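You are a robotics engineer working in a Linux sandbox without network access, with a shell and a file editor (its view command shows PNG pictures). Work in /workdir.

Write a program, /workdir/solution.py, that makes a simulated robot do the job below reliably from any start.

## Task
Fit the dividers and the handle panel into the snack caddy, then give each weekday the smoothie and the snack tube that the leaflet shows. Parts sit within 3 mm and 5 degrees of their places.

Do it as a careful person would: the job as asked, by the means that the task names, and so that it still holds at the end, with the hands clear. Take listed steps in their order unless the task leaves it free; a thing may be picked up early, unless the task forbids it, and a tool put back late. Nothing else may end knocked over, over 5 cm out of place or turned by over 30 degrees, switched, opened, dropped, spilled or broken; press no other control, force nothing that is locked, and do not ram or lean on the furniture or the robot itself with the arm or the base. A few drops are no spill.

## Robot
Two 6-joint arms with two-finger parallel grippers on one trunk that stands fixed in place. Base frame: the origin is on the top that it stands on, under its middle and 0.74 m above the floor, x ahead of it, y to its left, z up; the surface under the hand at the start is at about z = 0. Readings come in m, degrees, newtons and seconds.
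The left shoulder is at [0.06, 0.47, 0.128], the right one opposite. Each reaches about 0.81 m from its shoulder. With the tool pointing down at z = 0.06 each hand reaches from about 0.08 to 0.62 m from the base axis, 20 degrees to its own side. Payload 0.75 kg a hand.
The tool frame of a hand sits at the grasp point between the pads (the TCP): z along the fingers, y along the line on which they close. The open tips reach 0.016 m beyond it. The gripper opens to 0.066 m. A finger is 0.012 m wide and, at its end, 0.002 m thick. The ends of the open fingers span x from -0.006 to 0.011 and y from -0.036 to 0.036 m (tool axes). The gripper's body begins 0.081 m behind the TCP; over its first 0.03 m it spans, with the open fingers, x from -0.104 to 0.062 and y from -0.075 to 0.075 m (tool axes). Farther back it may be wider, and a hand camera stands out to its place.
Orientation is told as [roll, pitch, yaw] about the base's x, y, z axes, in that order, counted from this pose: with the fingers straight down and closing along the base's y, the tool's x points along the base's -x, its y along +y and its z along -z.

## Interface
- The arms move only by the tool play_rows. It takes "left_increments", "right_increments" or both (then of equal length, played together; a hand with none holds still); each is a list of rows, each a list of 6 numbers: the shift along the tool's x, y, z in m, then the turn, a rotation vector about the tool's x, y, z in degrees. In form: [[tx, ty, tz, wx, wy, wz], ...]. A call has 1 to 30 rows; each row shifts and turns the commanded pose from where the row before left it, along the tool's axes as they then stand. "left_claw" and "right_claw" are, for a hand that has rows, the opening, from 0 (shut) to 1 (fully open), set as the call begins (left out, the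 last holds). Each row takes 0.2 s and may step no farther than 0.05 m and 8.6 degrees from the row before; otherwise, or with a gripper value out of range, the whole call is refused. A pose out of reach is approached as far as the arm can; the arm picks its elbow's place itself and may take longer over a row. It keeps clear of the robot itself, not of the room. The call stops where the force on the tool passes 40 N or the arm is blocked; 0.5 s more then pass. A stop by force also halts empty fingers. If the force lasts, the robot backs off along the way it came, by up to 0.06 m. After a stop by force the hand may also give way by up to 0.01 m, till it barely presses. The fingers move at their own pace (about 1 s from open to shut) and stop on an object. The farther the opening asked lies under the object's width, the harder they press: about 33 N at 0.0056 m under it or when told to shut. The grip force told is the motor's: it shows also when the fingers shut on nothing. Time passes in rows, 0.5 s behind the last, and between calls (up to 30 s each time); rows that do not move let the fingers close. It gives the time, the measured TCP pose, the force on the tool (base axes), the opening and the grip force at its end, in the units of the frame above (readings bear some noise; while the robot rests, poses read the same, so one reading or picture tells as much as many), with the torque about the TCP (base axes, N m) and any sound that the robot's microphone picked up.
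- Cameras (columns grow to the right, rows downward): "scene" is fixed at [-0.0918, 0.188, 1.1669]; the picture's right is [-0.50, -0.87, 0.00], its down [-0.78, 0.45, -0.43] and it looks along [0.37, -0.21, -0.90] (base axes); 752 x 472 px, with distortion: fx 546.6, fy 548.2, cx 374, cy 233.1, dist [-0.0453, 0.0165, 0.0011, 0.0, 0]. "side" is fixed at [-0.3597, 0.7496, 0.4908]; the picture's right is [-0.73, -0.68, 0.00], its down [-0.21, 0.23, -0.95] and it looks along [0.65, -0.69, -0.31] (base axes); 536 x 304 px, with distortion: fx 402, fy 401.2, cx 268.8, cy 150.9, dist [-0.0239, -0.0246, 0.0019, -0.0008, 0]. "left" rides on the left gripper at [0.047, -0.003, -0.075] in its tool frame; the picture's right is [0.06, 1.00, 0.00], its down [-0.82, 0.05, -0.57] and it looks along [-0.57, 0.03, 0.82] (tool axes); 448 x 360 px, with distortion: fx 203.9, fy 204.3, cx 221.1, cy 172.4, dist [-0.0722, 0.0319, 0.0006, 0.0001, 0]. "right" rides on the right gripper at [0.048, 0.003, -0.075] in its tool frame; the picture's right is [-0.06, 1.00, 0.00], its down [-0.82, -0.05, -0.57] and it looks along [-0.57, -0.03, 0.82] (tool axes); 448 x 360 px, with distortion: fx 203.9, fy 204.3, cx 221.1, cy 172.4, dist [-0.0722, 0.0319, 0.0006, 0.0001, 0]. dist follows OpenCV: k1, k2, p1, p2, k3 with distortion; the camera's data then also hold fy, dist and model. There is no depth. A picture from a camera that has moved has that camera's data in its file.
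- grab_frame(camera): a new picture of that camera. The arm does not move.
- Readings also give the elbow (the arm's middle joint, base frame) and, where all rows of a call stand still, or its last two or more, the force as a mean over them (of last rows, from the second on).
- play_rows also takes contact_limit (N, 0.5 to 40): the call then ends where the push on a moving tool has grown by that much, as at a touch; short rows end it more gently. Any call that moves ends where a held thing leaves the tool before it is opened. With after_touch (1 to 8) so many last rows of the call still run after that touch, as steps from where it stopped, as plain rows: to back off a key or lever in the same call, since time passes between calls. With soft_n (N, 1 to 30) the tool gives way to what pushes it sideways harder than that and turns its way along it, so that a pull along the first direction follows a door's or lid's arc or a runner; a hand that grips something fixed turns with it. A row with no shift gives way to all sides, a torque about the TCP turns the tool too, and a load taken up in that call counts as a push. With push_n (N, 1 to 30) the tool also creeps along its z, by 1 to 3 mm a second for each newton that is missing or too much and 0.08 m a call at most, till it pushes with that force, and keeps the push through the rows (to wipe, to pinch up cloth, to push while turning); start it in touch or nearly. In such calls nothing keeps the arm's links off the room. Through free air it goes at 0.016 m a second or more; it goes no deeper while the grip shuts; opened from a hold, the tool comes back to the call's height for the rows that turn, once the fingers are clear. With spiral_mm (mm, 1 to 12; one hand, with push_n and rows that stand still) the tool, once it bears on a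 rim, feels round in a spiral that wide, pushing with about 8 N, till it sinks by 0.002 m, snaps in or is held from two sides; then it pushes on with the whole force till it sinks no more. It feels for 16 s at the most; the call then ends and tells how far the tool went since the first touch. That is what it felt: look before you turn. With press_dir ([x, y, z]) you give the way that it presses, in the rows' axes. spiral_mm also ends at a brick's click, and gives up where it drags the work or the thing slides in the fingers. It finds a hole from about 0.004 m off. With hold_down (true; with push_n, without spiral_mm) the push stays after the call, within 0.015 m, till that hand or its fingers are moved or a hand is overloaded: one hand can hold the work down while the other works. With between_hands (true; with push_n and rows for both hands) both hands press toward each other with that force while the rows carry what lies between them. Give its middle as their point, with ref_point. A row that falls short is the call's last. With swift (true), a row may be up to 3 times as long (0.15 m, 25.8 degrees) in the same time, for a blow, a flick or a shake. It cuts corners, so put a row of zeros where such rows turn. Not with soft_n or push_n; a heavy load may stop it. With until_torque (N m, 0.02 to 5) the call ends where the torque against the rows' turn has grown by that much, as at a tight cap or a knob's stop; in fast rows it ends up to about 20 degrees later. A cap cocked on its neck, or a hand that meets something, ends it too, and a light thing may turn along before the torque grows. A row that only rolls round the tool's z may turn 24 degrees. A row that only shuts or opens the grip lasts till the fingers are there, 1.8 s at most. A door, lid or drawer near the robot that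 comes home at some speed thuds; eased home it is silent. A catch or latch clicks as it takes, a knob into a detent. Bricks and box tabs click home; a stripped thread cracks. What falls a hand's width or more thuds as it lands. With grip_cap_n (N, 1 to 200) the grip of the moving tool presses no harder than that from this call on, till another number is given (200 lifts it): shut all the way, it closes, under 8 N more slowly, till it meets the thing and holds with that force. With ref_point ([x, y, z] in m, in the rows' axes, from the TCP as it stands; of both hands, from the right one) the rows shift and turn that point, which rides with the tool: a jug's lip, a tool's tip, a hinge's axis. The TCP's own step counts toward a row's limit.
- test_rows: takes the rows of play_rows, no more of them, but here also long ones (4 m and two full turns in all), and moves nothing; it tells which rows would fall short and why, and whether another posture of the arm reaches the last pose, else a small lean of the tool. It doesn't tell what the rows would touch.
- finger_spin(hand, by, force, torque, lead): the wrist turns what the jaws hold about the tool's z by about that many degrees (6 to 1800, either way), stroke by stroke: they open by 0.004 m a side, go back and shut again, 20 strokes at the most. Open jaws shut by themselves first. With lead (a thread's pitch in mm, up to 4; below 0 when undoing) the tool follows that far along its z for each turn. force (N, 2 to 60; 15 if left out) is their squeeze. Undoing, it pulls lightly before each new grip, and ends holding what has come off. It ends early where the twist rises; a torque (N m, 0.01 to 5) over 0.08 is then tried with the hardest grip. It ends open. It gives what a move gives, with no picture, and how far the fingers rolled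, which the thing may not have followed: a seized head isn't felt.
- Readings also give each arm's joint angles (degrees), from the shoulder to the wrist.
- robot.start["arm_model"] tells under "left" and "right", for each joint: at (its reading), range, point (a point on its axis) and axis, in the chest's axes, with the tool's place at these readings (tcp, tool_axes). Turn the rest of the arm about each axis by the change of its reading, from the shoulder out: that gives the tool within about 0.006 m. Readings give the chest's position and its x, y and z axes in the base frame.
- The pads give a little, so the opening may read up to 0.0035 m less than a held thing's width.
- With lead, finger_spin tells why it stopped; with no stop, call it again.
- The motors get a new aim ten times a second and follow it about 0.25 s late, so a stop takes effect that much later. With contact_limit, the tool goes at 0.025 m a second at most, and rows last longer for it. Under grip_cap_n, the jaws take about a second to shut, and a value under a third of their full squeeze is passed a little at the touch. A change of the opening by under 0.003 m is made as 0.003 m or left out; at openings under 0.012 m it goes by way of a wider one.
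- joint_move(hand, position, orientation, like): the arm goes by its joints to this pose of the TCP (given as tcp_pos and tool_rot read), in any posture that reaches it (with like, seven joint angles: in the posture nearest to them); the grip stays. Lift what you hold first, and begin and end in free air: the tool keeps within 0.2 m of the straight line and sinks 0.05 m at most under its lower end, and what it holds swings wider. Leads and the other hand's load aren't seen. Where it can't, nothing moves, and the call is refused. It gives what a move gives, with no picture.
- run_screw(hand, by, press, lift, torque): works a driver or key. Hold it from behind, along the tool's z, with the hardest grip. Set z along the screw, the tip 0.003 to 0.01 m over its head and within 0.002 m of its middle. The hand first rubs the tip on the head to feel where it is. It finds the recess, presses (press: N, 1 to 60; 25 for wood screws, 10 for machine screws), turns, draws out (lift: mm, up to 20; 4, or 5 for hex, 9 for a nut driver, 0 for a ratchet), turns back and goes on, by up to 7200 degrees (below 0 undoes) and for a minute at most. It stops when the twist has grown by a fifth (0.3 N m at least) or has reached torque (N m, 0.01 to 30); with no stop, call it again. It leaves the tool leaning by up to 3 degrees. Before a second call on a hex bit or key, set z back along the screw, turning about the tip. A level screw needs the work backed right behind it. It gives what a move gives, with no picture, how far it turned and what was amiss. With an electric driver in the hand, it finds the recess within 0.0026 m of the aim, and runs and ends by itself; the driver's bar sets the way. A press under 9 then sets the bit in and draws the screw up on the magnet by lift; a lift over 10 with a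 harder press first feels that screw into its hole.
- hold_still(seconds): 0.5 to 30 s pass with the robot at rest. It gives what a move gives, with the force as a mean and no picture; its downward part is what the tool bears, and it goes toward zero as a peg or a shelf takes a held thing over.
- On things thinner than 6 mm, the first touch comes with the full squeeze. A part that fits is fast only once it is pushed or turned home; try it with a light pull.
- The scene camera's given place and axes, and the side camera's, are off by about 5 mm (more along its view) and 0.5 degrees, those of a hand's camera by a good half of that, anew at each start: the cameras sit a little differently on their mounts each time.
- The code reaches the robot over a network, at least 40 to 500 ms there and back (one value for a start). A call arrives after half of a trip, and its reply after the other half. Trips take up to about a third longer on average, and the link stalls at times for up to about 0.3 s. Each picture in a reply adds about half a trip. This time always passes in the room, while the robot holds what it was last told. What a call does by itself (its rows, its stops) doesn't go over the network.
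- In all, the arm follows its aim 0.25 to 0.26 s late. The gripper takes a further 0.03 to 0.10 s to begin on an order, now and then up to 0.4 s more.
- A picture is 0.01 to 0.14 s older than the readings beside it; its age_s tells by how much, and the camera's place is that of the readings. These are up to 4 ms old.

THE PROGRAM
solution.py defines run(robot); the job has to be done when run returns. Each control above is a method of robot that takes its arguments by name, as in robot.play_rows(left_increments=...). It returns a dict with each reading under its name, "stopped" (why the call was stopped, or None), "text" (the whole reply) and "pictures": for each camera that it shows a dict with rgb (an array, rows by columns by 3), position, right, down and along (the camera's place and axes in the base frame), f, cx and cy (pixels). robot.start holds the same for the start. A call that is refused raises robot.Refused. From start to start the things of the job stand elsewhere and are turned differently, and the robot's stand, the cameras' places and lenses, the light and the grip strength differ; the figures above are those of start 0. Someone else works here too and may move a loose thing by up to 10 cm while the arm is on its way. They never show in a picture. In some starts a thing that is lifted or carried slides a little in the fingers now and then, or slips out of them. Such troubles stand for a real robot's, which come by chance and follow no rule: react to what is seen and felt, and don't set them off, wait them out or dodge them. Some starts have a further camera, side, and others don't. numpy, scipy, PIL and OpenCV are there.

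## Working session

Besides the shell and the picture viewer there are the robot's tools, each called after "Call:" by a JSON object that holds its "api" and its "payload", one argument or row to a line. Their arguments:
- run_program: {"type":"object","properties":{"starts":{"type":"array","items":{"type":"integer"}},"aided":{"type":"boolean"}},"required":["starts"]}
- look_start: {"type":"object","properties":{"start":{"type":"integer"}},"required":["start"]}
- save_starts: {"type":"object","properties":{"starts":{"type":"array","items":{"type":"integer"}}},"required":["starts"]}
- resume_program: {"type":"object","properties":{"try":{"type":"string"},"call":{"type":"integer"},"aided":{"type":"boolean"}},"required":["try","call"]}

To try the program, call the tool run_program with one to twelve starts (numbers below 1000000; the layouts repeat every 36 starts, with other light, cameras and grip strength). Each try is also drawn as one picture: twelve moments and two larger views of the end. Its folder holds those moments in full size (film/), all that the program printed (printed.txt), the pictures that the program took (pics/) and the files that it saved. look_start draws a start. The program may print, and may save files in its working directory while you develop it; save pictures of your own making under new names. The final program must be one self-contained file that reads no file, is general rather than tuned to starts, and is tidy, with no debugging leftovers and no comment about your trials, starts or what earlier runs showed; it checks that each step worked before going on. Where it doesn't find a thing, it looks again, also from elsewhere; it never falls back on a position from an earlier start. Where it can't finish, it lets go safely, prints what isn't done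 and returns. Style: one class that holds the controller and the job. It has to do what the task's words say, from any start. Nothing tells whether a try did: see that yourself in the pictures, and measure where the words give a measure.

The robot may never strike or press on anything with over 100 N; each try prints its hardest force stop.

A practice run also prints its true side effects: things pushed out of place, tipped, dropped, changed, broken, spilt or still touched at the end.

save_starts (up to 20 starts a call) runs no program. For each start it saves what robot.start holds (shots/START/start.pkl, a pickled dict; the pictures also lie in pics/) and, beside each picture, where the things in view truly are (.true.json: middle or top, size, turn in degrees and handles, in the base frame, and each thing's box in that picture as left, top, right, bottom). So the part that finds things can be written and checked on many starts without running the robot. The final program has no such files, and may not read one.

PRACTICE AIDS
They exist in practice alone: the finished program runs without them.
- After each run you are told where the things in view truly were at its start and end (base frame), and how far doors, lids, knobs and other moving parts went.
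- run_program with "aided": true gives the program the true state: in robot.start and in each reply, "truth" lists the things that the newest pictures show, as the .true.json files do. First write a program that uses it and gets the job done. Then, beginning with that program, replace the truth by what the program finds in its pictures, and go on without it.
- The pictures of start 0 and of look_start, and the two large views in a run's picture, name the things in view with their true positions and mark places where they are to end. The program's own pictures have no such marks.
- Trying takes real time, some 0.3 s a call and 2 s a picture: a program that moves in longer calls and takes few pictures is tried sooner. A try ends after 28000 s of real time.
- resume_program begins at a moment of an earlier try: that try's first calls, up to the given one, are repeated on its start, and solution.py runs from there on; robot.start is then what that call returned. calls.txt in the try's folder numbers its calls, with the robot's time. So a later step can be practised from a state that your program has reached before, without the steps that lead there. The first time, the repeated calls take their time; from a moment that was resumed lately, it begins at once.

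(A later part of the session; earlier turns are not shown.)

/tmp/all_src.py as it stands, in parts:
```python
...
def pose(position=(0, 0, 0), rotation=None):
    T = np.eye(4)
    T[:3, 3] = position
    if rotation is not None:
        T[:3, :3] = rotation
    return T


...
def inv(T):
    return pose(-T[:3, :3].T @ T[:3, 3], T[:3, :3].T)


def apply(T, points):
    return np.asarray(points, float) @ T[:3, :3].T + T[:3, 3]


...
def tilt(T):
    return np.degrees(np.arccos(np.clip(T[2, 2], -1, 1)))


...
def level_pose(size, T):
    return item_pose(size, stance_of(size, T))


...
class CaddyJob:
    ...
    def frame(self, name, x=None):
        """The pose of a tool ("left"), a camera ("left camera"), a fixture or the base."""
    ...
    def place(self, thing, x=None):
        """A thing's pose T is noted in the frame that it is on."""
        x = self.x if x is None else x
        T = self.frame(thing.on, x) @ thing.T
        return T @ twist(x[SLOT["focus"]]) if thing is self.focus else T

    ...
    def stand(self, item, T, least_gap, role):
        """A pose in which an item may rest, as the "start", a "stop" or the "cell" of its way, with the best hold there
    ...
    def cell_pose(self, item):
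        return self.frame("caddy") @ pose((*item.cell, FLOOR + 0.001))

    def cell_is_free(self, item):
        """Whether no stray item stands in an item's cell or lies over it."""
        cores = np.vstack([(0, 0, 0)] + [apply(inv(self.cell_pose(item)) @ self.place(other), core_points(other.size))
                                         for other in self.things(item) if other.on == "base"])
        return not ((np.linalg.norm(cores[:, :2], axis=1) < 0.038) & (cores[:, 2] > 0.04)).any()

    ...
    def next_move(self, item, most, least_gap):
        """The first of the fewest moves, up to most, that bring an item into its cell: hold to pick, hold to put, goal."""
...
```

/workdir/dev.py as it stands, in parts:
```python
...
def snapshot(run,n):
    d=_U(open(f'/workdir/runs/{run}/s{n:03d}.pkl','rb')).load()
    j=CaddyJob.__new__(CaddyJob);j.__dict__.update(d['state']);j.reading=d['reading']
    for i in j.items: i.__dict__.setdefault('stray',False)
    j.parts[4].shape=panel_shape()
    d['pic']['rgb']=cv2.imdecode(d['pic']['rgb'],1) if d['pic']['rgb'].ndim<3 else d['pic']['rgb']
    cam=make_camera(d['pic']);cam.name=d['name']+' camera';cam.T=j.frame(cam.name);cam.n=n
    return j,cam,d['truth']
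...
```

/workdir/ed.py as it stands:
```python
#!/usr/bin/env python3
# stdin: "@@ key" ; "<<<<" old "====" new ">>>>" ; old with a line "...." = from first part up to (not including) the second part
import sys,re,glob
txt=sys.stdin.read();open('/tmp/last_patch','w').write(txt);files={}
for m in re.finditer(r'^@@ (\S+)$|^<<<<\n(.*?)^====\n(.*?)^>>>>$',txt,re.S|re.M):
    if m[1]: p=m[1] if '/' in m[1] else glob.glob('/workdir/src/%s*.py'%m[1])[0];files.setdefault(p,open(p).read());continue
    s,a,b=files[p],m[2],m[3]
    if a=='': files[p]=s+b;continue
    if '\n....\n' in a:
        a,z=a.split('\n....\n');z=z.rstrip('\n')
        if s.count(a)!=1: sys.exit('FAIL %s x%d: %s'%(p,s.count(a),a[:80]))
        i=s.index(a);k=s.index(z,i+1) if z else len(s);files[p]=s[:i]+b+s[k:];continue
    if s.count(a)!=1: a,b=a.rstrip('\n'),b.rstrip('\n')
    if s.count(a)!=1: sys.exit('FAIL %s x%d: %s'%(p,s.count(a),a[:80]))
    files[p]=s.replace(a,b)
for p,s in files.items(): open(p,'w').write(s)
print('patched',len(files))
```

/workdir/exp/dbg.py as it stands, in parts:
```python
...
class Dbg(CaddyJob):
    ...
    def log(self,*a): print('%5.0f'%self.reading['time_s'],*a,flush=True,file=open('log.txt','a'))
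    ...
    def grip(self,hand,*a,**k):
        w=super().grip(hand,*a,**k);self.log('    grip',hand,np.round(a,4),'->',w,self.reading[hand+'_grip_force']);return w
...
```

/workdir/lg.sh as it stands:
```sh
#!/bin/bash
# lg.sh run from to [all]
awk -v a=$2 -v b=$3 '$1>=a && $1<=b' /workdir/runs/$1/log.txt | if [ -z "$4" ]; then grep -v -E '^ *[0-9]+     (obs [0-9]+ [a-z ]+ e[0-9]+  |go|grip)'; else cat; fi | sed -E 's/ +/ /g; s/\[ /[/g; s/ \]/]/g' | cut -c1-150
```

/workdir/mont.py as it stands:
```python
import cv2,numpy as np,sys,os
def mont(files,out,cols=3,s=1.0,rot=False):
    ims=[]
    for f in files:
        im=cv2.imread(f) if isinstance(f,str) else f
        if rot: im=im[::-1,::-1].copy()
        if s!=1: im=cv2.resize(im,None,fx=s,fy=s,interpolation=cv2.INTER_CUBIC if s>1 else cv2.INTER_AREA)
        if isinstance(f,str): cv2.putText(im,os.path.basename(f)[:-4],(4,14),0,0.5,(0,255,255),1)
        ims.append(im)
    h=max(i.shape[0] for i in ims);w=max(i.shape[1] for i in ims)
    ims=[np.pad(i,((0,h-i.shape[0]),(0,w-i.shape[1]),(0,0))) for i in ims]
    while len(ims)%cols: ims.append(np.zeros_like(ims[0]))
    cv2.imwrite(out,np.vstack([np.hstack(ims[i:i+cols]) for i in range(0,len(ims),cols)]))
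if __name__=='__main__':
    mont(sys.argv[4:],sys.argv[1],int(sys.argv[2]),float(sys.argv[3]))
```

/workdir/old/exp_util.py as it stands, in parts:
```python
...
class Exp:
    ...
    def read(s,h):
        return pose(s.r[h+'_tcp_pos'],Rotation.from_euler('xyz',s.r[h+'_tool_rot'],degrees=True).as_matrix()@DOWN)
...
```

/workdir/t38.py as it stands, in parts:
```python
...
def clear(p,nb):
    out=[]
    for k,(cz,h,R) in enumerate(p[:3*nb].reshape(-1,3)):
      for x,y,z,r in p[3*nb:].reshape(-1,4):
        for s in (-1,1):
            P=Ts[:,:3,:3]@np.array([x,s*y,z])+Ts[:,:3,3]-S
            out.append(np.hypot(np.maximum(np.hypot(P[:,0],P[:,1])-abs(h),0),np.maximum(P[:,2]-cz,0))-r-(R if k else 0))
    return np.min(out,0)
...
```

```bash
cd /workdir && ./lg.sh 025_start69 1700 1800 | head -24; echo ...; ./lg.sh 025_start69 2690 2790 all | tail -22; python3 - <<'E'
import pickle,cv2,numpy as np,re
L=[l for l in open('runs/025_start69/log.txt') if 'survey' in l and 1700<int(l.split()[0])<1800]
ims=[]
for l in L[:6]:
    n=int(l.split()[2]);s=pickle.load(open(f'runs/025_start69/s{n:03d}.pkl','rb'));im=cv2.imdecode(s['pic']['rgb'],1)[...,::-1]
    ims.append(im[60:420,150:598] if im.shape[1]>500 else im)
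cv2.imwrite('v/a.png',np.vstack([np.hstack(ims[:3]),np.hstack(ims[3:6])]))
E
```

```text
 1702 find caddy 232 True [275.8 -41.3] 255.5
 1702 STEP fill cpu 429
 1702 survey 233 scene pis:3 rai_:new[214. 136.] unknown []
 1714 survey 234 right apr/49/:20 unknown []
 1722 survey 235 right rai_:1 unknown []
 1722 MOVE none
 1734 survey 236 scene pis:0 rai_:2 unknown []
 1734 MOVE none
 1744 survey 238 scene pis:0 rai_:0 unknown []
 1744 MOVE none
 1744 survey 237 right pis:3 unknown []
 1744 MOVE none
 1760 survey 240 scene pis:3 rai_:0 unknown []
 1760 MOVE none
 1760 survey 239 right pis:14 rai_:6 unknown []
 1760 MOVE none
 1779 survey 242 scene pis:8 rai_:6 unknown []
 1779 MOVE none
 1779 obs 241 right e324 FAILED 0.00/0 [0. 0. 0.] [0. 0. 0.]
 1779 survey 241 right pis:15 unknown []
 1779 MOVE none
 1799 survey 244 scene pis:15 rai_:0 unknown []
 1799 MOVE none
 1799 survey 243 left rai_:9 unknown []
...
 2729 go left 19 [257. 21. 132.] miss [1.4 -1.2 5.5] [-0.3 1. 0.2] F [0.8, -0.1, 3.1] o45.0
 2729 obs 349 left e324 0.75/324 [-1.6 -1.7 -1.1] [-0.3 0. 0.1]
 2729 survey 349 left apr/129/:15 pis:4 unknown []
 2729 MOVE raisin tube left -52 gaps [22. 9.] (array([150., 60.]), 0)
 2750 go left 27 [161. 121. 84.] miss [-0.5 -0.4 0.1] [0.5 0.7 -0.2] F [-0.3, -1.5, 2.3] o53.0
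 2750 obs 350 left e324 0.78/131 [1.4 0.7 2.4] [0.3 -0.2 -0.1]
 2750 survey 350 left apr/131/:2 rai_:2 unknown []
 2750 obs 350 left e54 0.81/72 [-0.5 -0. -0.8] [-0. 0.9 -0.]
 2757 go left 3 [162. 122. 53.] miss [-1. -0.5 -0.7] [0.4 0.1 -0.4] F [0.1, -1.2, 3.3] o53.0
 2757 obs 351 left e54 0.74/90 [-1.5 0.8 0.] [0.2 -0.2 0.1]
 2759 go left 1 [161. 121. 47.] miss [-0.4 -0.3 -0.4] [0.1 0. 0.1] F [-0.9, 0.0, 1.7] o53.0
 2761 go left 3 [161. 121. 23.] miss [0.8 0.9 1.5] [0.2 -0.2 -0.2] F [-1.7, -1.7, 1.4] o53.0
 2762 go left 1 [161. 121. 23.] miss [0.9 0.5 1.6] [0.3 -0.2 0.5] F [0.7, 2.3, 3.6] o52.9
 2764 grip left [0 14] -> 0.035 12.2
 2766 go left 4 [161. 123. 54.] miss [0.4 2.4 -1.] [-0.1 0.1 -0.2] F [0.4, 0.9, -4.6] o35.0
 2787 go left 90 [143. 62. 87.] miss [-1.5 0.2 105.] [-0.4 -0.4 0.1] F [-0.1, -0.5, -0.3] ADRIFT o0.0
 2787 TROUBLE RuntimeError('the left arm has stopped: stopped in row 25 (left hand): the held thing left the tool; the commanded pose is now the measu
 2788 grip left [0 14] -> 0.0 2.0
 2790 grip left [0.02] -> 0.02 0.0
```

View /workdir/v/a.png

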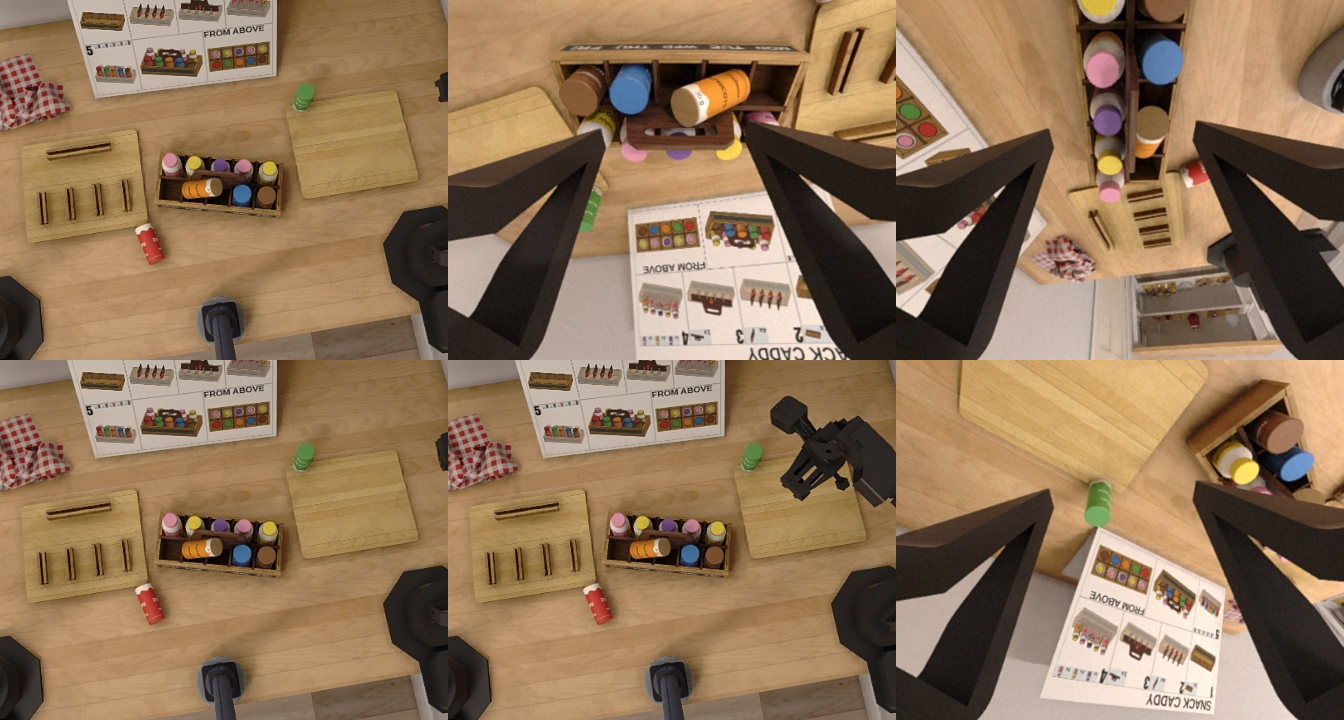

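```bash
cd /workdir && ./ed.py <<'E'
@@ 25
<<<<
def item_grips(size, lying, cramped):
....
        height, width = size.top
====
def item_grips(size, angle, cramped):
    """Ways to hold an item that is tilted by that angle: the lean against its axis, the spin about it, the width held and
    the unspun tool pose. Where a lying item is cramped, the spin may also set the fingers aside, so that they roll it clear."""
    grips, lying = [], abs(angle - 90) < 1
    for lean in sorted({sign * lean for lean in TOP_LEANS + BODY_LEANS for sign in (-1, 1) if abs(lean - angle) < 55}):
>>>>
<<<<
TOP_LEANS, BODY_LEANS, LYING_LEANS = (0, 10, 20, 30), (42, 52), (70, 90, 110, 130)
====
TOP_LEANS, BODY_LEANS = (0, 10, 20, 30), (42, 52, 70, 90, 110, 130, 138)
>>>>
<<<<
np.interp(abs(lean), (70, 130), (height, 0.025))
====
np.interp(abs(lean), (70, 130, 138), (height, 0.025, 0.012))
>>>>
@@ 70
<<<<
        lying, cell, holds = tilt(T) > 20, role == "cell", {}
====
        lying, cell, holds = abs(tilt(T) - 90) < 1, role == "cell", {}
>>>>
<<<<
item_grips(item.size, lying, least_gap < 0)
====
item_grips(item.size, tilt(T), least_gap < 0)
>>>>
E
grep -n "LEANS" src/*.py | cut -c1-120; cat > t56.py <<'E'
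exec(open("dev.py").read())
for a in sys.argv[1:]:
  run,n=a.split(':');j,cam,tr=snapshot(run,int(n))
  for it in j.items:
    if it.on!='base': continue
    T=level_pose(it.size,j.place(it));print(n,it.name,apply(inv(j.frame('caddy')),apply(T,(0,0,it.size.height/2))),round(tilt(T)),'free',j.cell_is_free(it),len(it.failed))
    for g in (0.003,-0.002,-0.012):
        print('   ',g,[(k[0][0],k[1],h.grip.key[1],round(h.gap*1e3)) for k,h in j.stand(it,T,g,'start').holds.items()][:9],len(j.stand(it,j.cell_pose(it),g,'cell').holds))
        m=j.next_move(it,4,g)
        if m: print('    move',m[0].hand,m[0].grip.key,m[2].role,m[2].T[:3,3]);break
E
python3 t56.py 025_start69:236 025_start69:351; ./lg.sh 025_start69 3985 4019 all | tail -8
```

```text
patched 2
src/25_items.py:14:TOP_LEANS, BODY_LEANS = (0, 10, 20, 30), (42, 52, 70, 90, 110, 130, 138)
src/25_items.py:21:    for lean in sorted({sign * lean for lean in TOP_LEANS + BODY_LEANS for sign in (-1, 1) if abs(lea
src/25_items.py:22:        height, width = size.top if abs(lean) in TOP_LEANS else size.body
src/70_filling.py:11:        grips = [grip for grip in item_grips(item.size, tilt(T), least_gap < 0) if not cell or abs(
236 apricot tube [-0.034 -0.023  0.075] 49 free True 1
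    0.003 [('l', -52, 255, 4), ('r', -52, 255, 4), ('l', -42, 255, 3), ('r', -42, 255, 3), ('l', 52, 75, 4)] 12
    move right (-52, 255, 0) stop [ 0.27  -0.33   0.009]
236 pistachio tube [0.166 0.205 0.05 ] 0 free False 0
    0.003 [('r', -52, 105, 18), ('r', -42, 90, 22), ('r', -30, 60, 22), ('r', -20, 45, 18), ('r', -10, 30, 22), ('r', 0, 30, 22), ('r', 10, 30, 22), ('r', 20, 30, 22), ('r', 30, 30, 22)] 0
    -0.002 [('r', -52, 105, 18), ('r', -42, 90, 22), ('r', -30, 60, 22), ('r', -20, 45, 18), ('r', -10, 30, 22), ('r', 0, 30, 22), ('r', 10, 30, 22), ('r', 20, 30, 22), ('r', 30, 30, 22)] 8
    -0.012 [('r', -52, 105, 18), ('r', -42, 90, 22), ('r', -30, 60, 22), ('r', -20, 45, 18), ('r', -10, 30, 22), ('r', 0, 30, 22), ('r', 10, 30, 22), ('r', 20, 30, 22), ('r', 30, 30, 22)] 14
236 raisin tube [-0.136 -0.139  0.017] 90 free False 1
    0.003 [('l', -110, np.int64(180), 9), ('l', -90, np.int64(180), 22), ('r', -90, np.int64(165), 9), ('l', -70, np.int64(180), 22), ('r', -70, np.int64(180), 22), ('l', -52, np.int64(195), 22), ('r', -52, np.int64(180), 5), ('l', -42, np.int64(195), 8), ('l', 52, np.int64(0), 3)] 13
    -0.002 [('l', -110, np.int64(180), 9), ('l', -90, np.int64(180), 22), ('r', -90, np.int64(165), 9), ('l', -70, np.int64(180), 22), ('r', -70, np.int64(180), 22), ('l', -52, np.int64(195), 22), ('r', -52, np.int64(180), 8), ('l', -42, np.int64(180), 8), ('r', -42, np.int64(180), 8)] 13
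    -0.012 [('l', -110, np.int64(180), 9), ('l', -90, np.int64(180), 22), ('r', -90, np.int64(165), 9), ('l', -70, np.int64(180), 22), ('r', -70, np.int64(180), 22), ('l', -52, np.int64(195), 22), ('r', -52, np.int64(180), 8), ('l', -42, np.int64(180), 8), ('r', -42, np.int64(180), 8)] 13
351 apricot tube [-0.034 -0.021  0.072] 131 free True 1
    0.003 [] 12
    -0.002 [('l', -130, 105, 3), ('l', 130, 285, 3), ('r', 130, 285, 3)] 12
    move right (130, 285, 0) stop [ 0.109 -0.051  0.018]
351 pistachio tube [0.17  0.21  0.048] 0 free False 0
    0.003 [('r', -52, 90, 16), ('r', -42, 330, 18), ('r', -30, 0, 14), ('r', -20, 45, 12), ('r', -10, 30, 20), ('r', 0, 30, 22), ('r', 10, 30, 22), ('r', 20, 30, 22), ('r', 30, 0, 22)] 0
    -0.002 [('r', -52, 90, 16), ('r', -42, 330, 18), ('r', -30, 0, 14), ('r', -20, 45, 12), ('r', -10, 30, 20), ('r', 0, 30, 22), ('r', 10, 30, 22), ('r', 20, 30, 22), ('r', 30, 0, 22)] 10
    -0.012 [('r', -52, 90, 16), ('r', -42, 330, 18), ('r', -30, 0, 14), ('r', -20, 45, 12), ('r', -10, 30, 20), ('r', 0, 30, 22), ('r', 10, 30, 22), ('r', 20, 30, 22), ('r', 30, 0, 22)] 14
351 raisin tube [-0.135 -0.137  0.016] 90 free True 2
    0.003 [('l', -110, np.int64(180), 8), ('l', -90, np.int64(180), 22), ('r', -90, np.int64(165), 9), ('l', -70, np.int64(180), 22), ('r', -70, np.int64(180), 22), ('l', -52, np.int64(180), 5), ('r', -52, np.int64(180), 5), ('l', -42, np.int64(195), 7), ('l', 52, np.int64(0), 5)] 13
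    move right (-52, np.int64(180), 0) stop [ 0.27  -0.33   0.009]
 4001 go left 3 [107. 57. 23.] miss [-0.9 2.1 1.] [0.1 0.2 -0.1] F [0.5, -1.5, 3.3] o52.9
 4002 go left 1 [107. 57. 23.] miss [-0.4 1.8 -1.2] [-0.2 0.1 -0.] F [-0.2, 6.2, 0.4] o52.9
 4004 go left 1 [107. 57. 23.] miss [-0.3 0.3 -0.9] [-0.2 0.1 -0.] F [-0.1, 6.3, 0.3] o52.9
 4006 grip left [0 14] -> 0.0348 11.9
 4008 go left 4 [107. 56. 53.] miss [0.8 0.4 -2.2] [-0.3 -0.1 -0.] F [0.0, 0.6, -3.3] o34.8
 4018 go left 33 [150. 0. 54.] miss [1.1 -0.1 -2.2] [-0.1 -0. -0.1] F [0.4, -1.2, 3.9] ADRIFT o0.0
 4018 TROUBLE RuntimeError('the left arm has stopped: stopped in row 4 (left hand): the held thing left the tool; the commanded pose is now the measur
 4018 PUTBACK
```

```bash
cd /workdir && ls && cat mk.sh b.sh && wc -l src/*.py && cat t27.py | head -60
```

```text
__pycache__
b.sh
core.py
dev.py
ed.py
exp
lg.sh
mk.sh
mont.py
old
ov1.py
pics
rackviews.pkl
runs
shots
solution.py
src
start0
t1.py
t10.py
t11.py
t12.py
t13.py
t14.py
t15.py
t16.py
t17.py
t18.py
t19.py
t2.py
t20.py
t21.py
t22.py
t23.py
t24.py
t25.py
t26.py
t27.py
t28.py
t29.py
t3.py
t30.py
t31.py
t32.py
t33.py
t34.py
t35.py
t36.py
t37.py
t38.py
t39.py
t4.py
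t40.py
t41.py
t42.py
t43.py
t44.py
t45.py
t46.py
t47.py
t48.py
t49.py
t5.py
t50.py
t51.py
t52.py
t53.py
t54.py
t55.py
t56.py
t6.py
t7.py
t8.py
t9.py
v
#!/bin/bash
# ./mk.sh [exp file]  builds solution.py from src/*.py (+ an experiment that overrides run)
cd /workdir; cat src/[0-9]*.py $1 > solution.py; python3 -m py_compile solution.py && wc -l solution.py
#!/bin/bash
cd /workdir; cat exp/dbg.py exp/${1:-e3}.py > exp/_e.py; ./mk.sh exp/_e.py
   222 src/00_geometry.py
   333 src/10_vision.py
   200 src/20_models.py
    51 src/25_items.py
   185 src/30_scene.py
    66 src/35_panel.py
   507 src/50_robot.py
   257 src/60_parts.py
   226 src/70_filling.py
   121 src/80_job.py
  2168 total
# kinematic dry run of the filling on true layouts
from dev import *
import dev
PLANK=dict(zip([(x,0.026) for x in (-.1,-.05,0,.05,.1)],['strawberry smoothie','mango smoothie','blueberry smoothie','strawberry smoothie','mango smoothie']))
PLANK.update(zip([(x,-0.026) for x in (-.1,-.05,0,.05,.1)],['raisin tube','pistachio tube','apricot tube','cashew tube','almond tube']))
def truejob(s):
    j=CaddyJob.__new__(CaddyJob);j.__dict__.update(dev._U(open(f'/tmp/job{s}.pkl','rb')).load());tr=truth(s)
    for a in j.arms.values(): a.chain.wall=j.x[SLOT['table']][1]-0.6
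    cad=[t for t in tr if 'caddy' in t['name']][0];j.x[SLOT['caddy']]=(*cad['centre'][:2],cad['yaw'])
    if s==14: j.x[SLOT['board']]=(0.333,-0.348,0)
    old=j.items;j.items=[];j.focus=None;used=set()
    for cell in CELLS:
        n=PLANK[cell];size=SMOOTHIE if 'smoo' in n else TUBE
        k,t=next((k,t) for k,t in enumerate(tr) if t['name']==n and k not in used);used.add(k)
        ly=t['tilt']>45;c=t['centre']
        T=item_pose(size,np.r_[c,t["yaw"]-90,90*ly])
        j.items.append(Record(name=n,size=size,shape=round_shape(size),on='base',T=T,cell=cell,missed=[],failed=[],moved=False,stray=False))
    return j
if __name__=='__main__':
  for s in map(int,sys.argv[1:]):
    j=truejob(s);t0=time.time()
    for p,seat in zip(j.parts,SEATS): p.on,p.T='caddy',seat
    out=[]
    for n in range(30):
        todo=[i for i in j.items if i.on!='caddy']
        if not todo: break
        it,mv=j.choose_move()
        if not mv: out.append('STUCK '+str([i.name[:3] for i in todo]));break
        a,b,g=mv
        out.append('%s%s%d:%.0f/%.0f%s'%(it.name[:3],'' if a.hand=='right' else 'L',a.grip.lean,a.gap*1e3,b.gap*1e3,'' if g.role=='cell' else '>%s(%.2f,%.2f)'%('ly' if tilt(g.T)>45 else 'up',*g.T[:2,3])))
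        it.moved=True;it.on,it.T=('caddy',pose((*it.cell,FLOOR))) if g.role=='cell' else ('base',g.T)
    print(s,'%.0fs'%(time.time()-t0),' '.join(out),flush=True)
```

```bash
cd /workdir && cat src/00_geometry.py src/25_items.py
```

```text
"""Assembles the snack caddy and fills it as its leaflet shows.

Things are found by laying edge models over the pictures. The same fits tell where each hand truly is,
so every grip and every insertion is aimed by sight and checked afterwards.
"""
from contextlib import suppress
from functools import lru_cache
from itertools import chain as chained, islice, product
from types import SimpleNamespace as Record

import cv2
import numpy as np
from scipy.spatial import ConvexHull, KDTree
from scipy.spatial.transform import Rotation

# ---------------------------------------------------------------- poses (4 x 4; metres and degrees)

DOWN = np.diag([-1.0, 1.0, -1.0])
LINK_TO_TOOL = np.array([[0.0, 0, 1], [0, 1, 0], [-1, 0, 0]])


def rot(axis, degrees):
    c, s = np.cos(np.radians(degrees)), np.sin(np.radians(degrees))
    if axis == "x":
        return np.array([[1, 0, 0], [0, c, -s], [0, s, c]])
    if axis == "y":
        return np.array([[c, 0, s], [0, 1, 0], [-s, 0, c]])
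    return np.array([[c, -s, 0], [s, c, 0], [0, 0, 1]])


def pose(position=(0, 0, 0), rotation=None):
    T = np.eye(4)
    T[:3, 3] = position
    if rotation is not None:
        T[:3, :3] = rotation
    return T


def flat_pose(x, y, yaw, z=0.0):
    return pose((x, y, z), rot("z", yaw))


def tool_pose(position, yaw, lean=0.0):
    """Fingers down, turned by yaw; a positive lean swings the wrist to the hand camera's side."""
    return pose(position, rot("z", yaw) @ rot("y", -lean) @ DOWN)


def raised(T, height):
    return pose((0, 0, height)) @ T


def inv(T):
    return pose(-T[:3, :3].T @ T[:3, 3], T[:3, :3].T)


def apply(T, points):
    return np.asarray(points, float) @ T[:3, :3].T + T[:3, 3]


def twist(v):
    """The pose that a shift and a rotation vector make."""
    return pose(v[:3], cv2.Rodrigues(np.radians(np.array(v[3:], float)))[0])


def untwist(T):
    return np.r_[T[:3, 3], Rotation.from_matrix(T[:3, :3]).as_rotvec(degrees=True)]


def between(A, B, step, turn):
    """Poses on the straight way from A to B, the last of them B."""
    v = untwist(inv(A) @ B)
    count = int(np.ceil(max(np.linalg.norm(v[:3]) / step, np.linalg.norm(v[3:]) / turn, 1e-9)))
    return [A @ twist(v * (k + 1) / count) for k in range(count)]


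def wrap(degrees, period=360.0):
    return (degrees + period / 2) % period - period / 2


def bearing(vector):
    return np.degrees(np.arctan2(vector[1], vector[0]))


def tilt(T):
    return np.degrees(np.arccos(np.clip(T[2, 2], -1, 1)))


def shifted(a, b):
    """About how far a fixture's ends go from the place a to the place b, each given as x, y and yaw."""
    return np.linalg.norm((b - a) * (1, 1, 0.0015), axis=-1)


def jacobian(function, x, steps):
    """Changes of the function for one step of each unknown."""
    base = function(x)
    return np.stack([(function(x + 1e-3 * step) - base) * 1e3 for step in np.diag(steps)], -1)


# ---------------------------------------------------------------- arm kinematics
# Joints: waist, shoulder, elbow, forearm roll, wrist pitch, tool roll.

# The robot holds each hand off the arm's foot. Balls (x, y, z, radius) stand for the hand, and posts for the foot.

HAND_BALLS = np.array([(x, side * y, z, radius) for side in (-1, 1) for x, y, z, radius in (
    (0.002, 0.001, 0.001, 0.025), (0.021, 0.021, -0.044, 0.021), (-0.021, 0.02, -0.041, 0.021),
    (0, 0.064, -0.098, 0.035), (-0.089, 0, -0.13, 0.042), (0.077, 0, -0.093, 0.007))])
FOOT_POSTS = np.array([(x, side * y, top, radius) for side in (-1, 1) for x, y, top, radius in (
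    (0.042, 0.027, 0.054, 0.058), (-0.016, 0.067, 0.068, 0.034), (0, 0, 0.163, 0.009))])


def make_chain(model, chest):
    points = np.array(model["point"]) + chest
    mirror = np.sign(model["axis"][0][2])
    signs = np.array([mirror, 1, 1, mirror, 1, mirror])
    q = np.delete(model["at"], 2) * signs
    elbow = rot("z", -q[0]) @ (points[3] - points[1])
    return Record(shoulder=points[1], signs=signs, limits=np.delete(np.array(model["range"]), 2, axis=0), wall=-1.0,
                  upper=np.linalg.norm(elbow), fore=np.linalg.norm(points[5] - points[3]),
                  hand=np.linalg.norm(model["tcp"] + chest - points[5]),
                  bend=np.degrees(np.arctan2(elbow[0], elbow[2])) - q[1])


def links(chain, q):
    """Elbow, wrist and tool pose."""
    waist = rot("z", q[0])
    elbow = chain.shoulder + waist @ rot("y", q[1] + chain.bend)[:, 2] * chain.upper
    forearm = waist @ rot("y", q[1] + q[2] - 90)
    wrist = elbow + forearm[:, 0] * chain.fore
    R = forearm @ rot("x", q[3]) @ rot("y", q[4]) @ rot("x", q[5]) @ LINK_TO_TOOL
    return elbow, wrist, pose(wrist + R[:, 2] * chain.hand, R)


def forward(chain, q):
    return links(chain, q)[2]


def solve(chain, T, near=None):
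    """Joints for a tool pose, continuing from the joints near if given; None where it is out of reach."""
    d = T[:3, 3] - T[:3, 2] * chain.hand - chain.shoulder
    span, upper, fore = np.linalg.norm(d), chain.upper, chain.fore
    if not 0.08 < span < upper + fore:
        return None
    at_shoulder = np.arccos((upper ** 2 + span ** 2 - fore ** 2) / (2 * upper * span))
    at_elbow = np.arccos((upper ** 2 + fore ** 2 - span ** 2) / (2 * upper * fore))
    shoulder = np.degrees(np.arctan2(np.hypot(d[0], d[1]), d[2]) - at_shoulder) - chain.bend
    elbow = 180 - np.degrees(at_elbow) + chain.bend
    M = (rot("z", bearing(d)) @ rot("y", shoulder + elbow - 90)).T @ T[:3, :3] @ LINK_TO_TOOL.T
    pitch = np.degrees(np.arccos(np.clip(M[0, 0], -1, 1)))
    q = np.array([bearing(d), shoulder, elbow, bearing((-M[2, 0], M[1, 0])), pitch, bearing((M[0, 2], M[0, 1]))])
    return q if near is None else near + wrap(q - near)


def wall_room(chain, q):
    """Degrees that the shoulder can swing till the elbow's housing meets the wall on the right."""
    sideways = (rot("z", q[0]) @ rot("y", q[1]))[1]
    return np.degrees((chain.shoulder[1] + 0.31 * sideways[2] - abs(sideways[:2]) @ (0.03, 0.045) - chain.wall) / 0.31)


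def off_the_wall(chain, q):
    while q is not None and wall_room(chain, q) < 3.1 and q[1] < 0:
        q = q + (0, 0.5, -0.5, 0, 0, 0)
    return q


def joint_room(chain, q):
    """Degrees left to the nearest joint limit, to the stretched elbow, to the straight wrist and to the wall."""
    if q is None:
        return -90.0
    return min((q - chain.limits[:, 0]).min(), (chain.limits[:, 1] - q).min(), q[2] - chain.bend - 24, q[4] - 14,
               wall_room(chain, q))


def foot_gap(chain, T, opening):
    """How far a hand at the pose T is from being held off its own foot."""
    spread = np.outer(np.sign(HAND_BALLS[:, 1]) * (HAND_BALLS[:, 2] > -0.05), (0, opening / 2, 0))
    balls = apply(T, HAND_BALLS[:, :3] + spread) - chain.shoulder * (1, 1, 0)
    ways = np.maximum(balls[:, None] - FOOT_POSTS[:, :3], (-1, -1, 0))
    return (np.linalg.norm(ways, axis=2) - FOOT_POSTS[:, 3] - HAND_BALLS[:, 3:]).min()


def give(chain, q):
    """For each joint, how far it sags under the arm's weight and how far its friction lets it trail."""
    elbow, wrist, T = links(chain, q)
    outward = rot("z", q[0])[:, 0]
    upper, fore, hand = np.diff([chain.shoulder, elbow, wrist, T[:3, 3]], axis=0) @ outward
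    sag = np.array([0, 2.85 * upper + 2 * fore + 1.1 * hand, 2 * fore + 1.1 * hand, 0, 1.8 * hand, 0])
    return sag, np.array([0.3, 0.17 + 0.45 * abs(sag[1]), 0.42, 0.15, 0.12, 0.3])


def reach(chain, T, room=3.0):
    """Joints for a tool pose that lies comfortably within reach, else None."""
    q = solve(chain, T)
    return q if joint_room(chain, q) >= room and foot_gap(chain, T, 0.03) > 0 else None


def straight_way(chain, q, T, step, turn=4.0):
    """Joints along the straight way from the joints q to the tool pose T, as far as it is within reach."""
    way = [q]
    for goal in between(forward(chain, q), T, step, turn):
        q = solve(chain, goal, q)
        if q is None or (q < chain.limits[:, 0]).any() or (q > chain.limits[:, 1]).any():
            break
        way.append(q)
    return way


def way_aloft(chain, q, height):
    """Straight up as far as the arm reaches, then on to the height by swinging the shoulder back."""
    way, T = [q], forward(chain, q)
    while T[2, 3] < height - 1e-4 and len(way) < 40:
        higher = off_the_wall(chain, solve(chain, raised(T, min(0.02, height - T[2, 3])), way[-1]))
        way.append(higher if joint_room(chain, higher) > 3 else off_the_wall(chain, way[-1] - (0, 2.0, 0, 0, 0, 0)))
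        T = forward(chain, way[-1])
    return way


def swung_way(chain, stops, height):
    """From one set of joint angles to the next, with the tool never under the height."""
    way = []
    for a, b in zip(stops, stops[1:]):
        way += list(np.linspace(a, b, int(np.linalg.norm((b - a) * (1, 1, 1, 0.6, 0.6, 0.6)) / 5) + 2))[1:]
    return [way_aloft(chain, off_the_wall(chain, q), height)[-1] for q in way]


# ---------------------------------------------------------------- smoothies and tubes
# An item's axes: z from the middle of its foot to its cap. Each band has z and radius at both ends, and is white or not.
# It is gripped by its top or by its body: the height of the pads' middle, and the width there.

SMOOTHIE = Record(height=0.1, radius=0.0196, top=(0.096, 0.0276), body=(0.058, 0.0392),
                  rings=((0.003, 0.02), (0.071, 0.02), (0.0873, 0.0138)),
                  bands=((0.003, 0.02, 0.021, 0.02, True), (0.021, 0.02, 0.071, 0.02, False),
                         (0.071, 0.02, 0.0873, 0.0136, True), (0.0873, 0.0138, 0.0998, 0.0139, False)))
TUBE = Record(height=0.082, radius=0.0182, top=(0.0785, 0.0368), body=(0.054, 0.036), rings=((0.0015, 0.0186),),
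              bands=((0.0015, 0.0186, 0.012, 0.0186, True), (0.012, 0.0186, 0.072, 0.0186, False),
                     (0.072, 0.0184, 0.0818, 0.0184, False)))
TOP_LEANS, BODY_LEANS = (0, 10, 20, 30), (42, 52, 70, 90, 110, 130, 138)


def item_grips(size, angle, cramped):
    """Ways to hold an item that is tilted by that angle: the lean against its axis, the spin about it, the width held and
    the unspun tool pose. Where a lying item is cramped, the spin may also set the fingers aside, so that they roll it clear."""
    grips, lying = [], abs(angle - 90) < 1
    for lean in sorted({sign * lean for lean in TOP_LEANS + BODY_LEANS for sign in (-1, 1) if abs(lean - angle) < 55}):
        height, width = size.top if abs(lean) in TOP_LEANS else size.body
        T = tool_pose((0, 0, np.interp(abs(lean), (70, 130, 138), (height, 0.025, 0.012))), 0, lean) @ inv(PADS)
        spins = 180 * (lean < 0) + np.array([0, -15, 15]) if lying else range(0, 360, 15)
        grips += [Record(lean=lean, spin=flat_pose(0, 0, spin) @ pose((0, offset, 0)), offset=offset, width=width, T=T,
                         key=(lean, spin, offset)) for spin in spins for offset in ((0, -0.005, 0.005) if lying and cramped else (0,))]
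    return grips


def core_points(size):
    return np.outer(np.linspace(0, 1, 5), (0, 0, size.height))


def round_shape(size, eye=None):
    """An item with its outline as seen from the eye; without an eye, with edges all over it."""
    shape = new_shape()
    for bands in (size.bands[:-1], size.bands[-1:]):
        add_solid(shape, np.vstack([ring(band[k + 1], band[k], 12) for band in bands for k in (0, 2)]))
    for z, radius in size.rings + (size.bands[-1][2:4],):
        corners = ring(1.006 * radius, z, 24)
        for a, b in zip(corners, np.roll(corners, -1, 0)):
            add_edge(shape, a, b, weight=1.0 if z > 0.01 else 0.5)
    for z0, r0, z1, r1, _ in size.bands:
        if eye is None:
            angles = np.arange(0, 360, 22.5)
        else:
            grazing = (r0 + (r1 - r0) / (z1 - z0) * (eye[2] - z0)) / max(np.hypot(eye[0], eye[1]), 1e-6)
            angles = bearing(eye) + np.degrees(np.arccos(grazing)) * np.array([-1, 1]) if abs(grazing) < 0.97 else ()
        for angle in angles:
            add_edge(shape, *(rot("z", angle) @ (r, 0, z) for z, r in ((z0, r0), (z1, r1))))
    return shape
```

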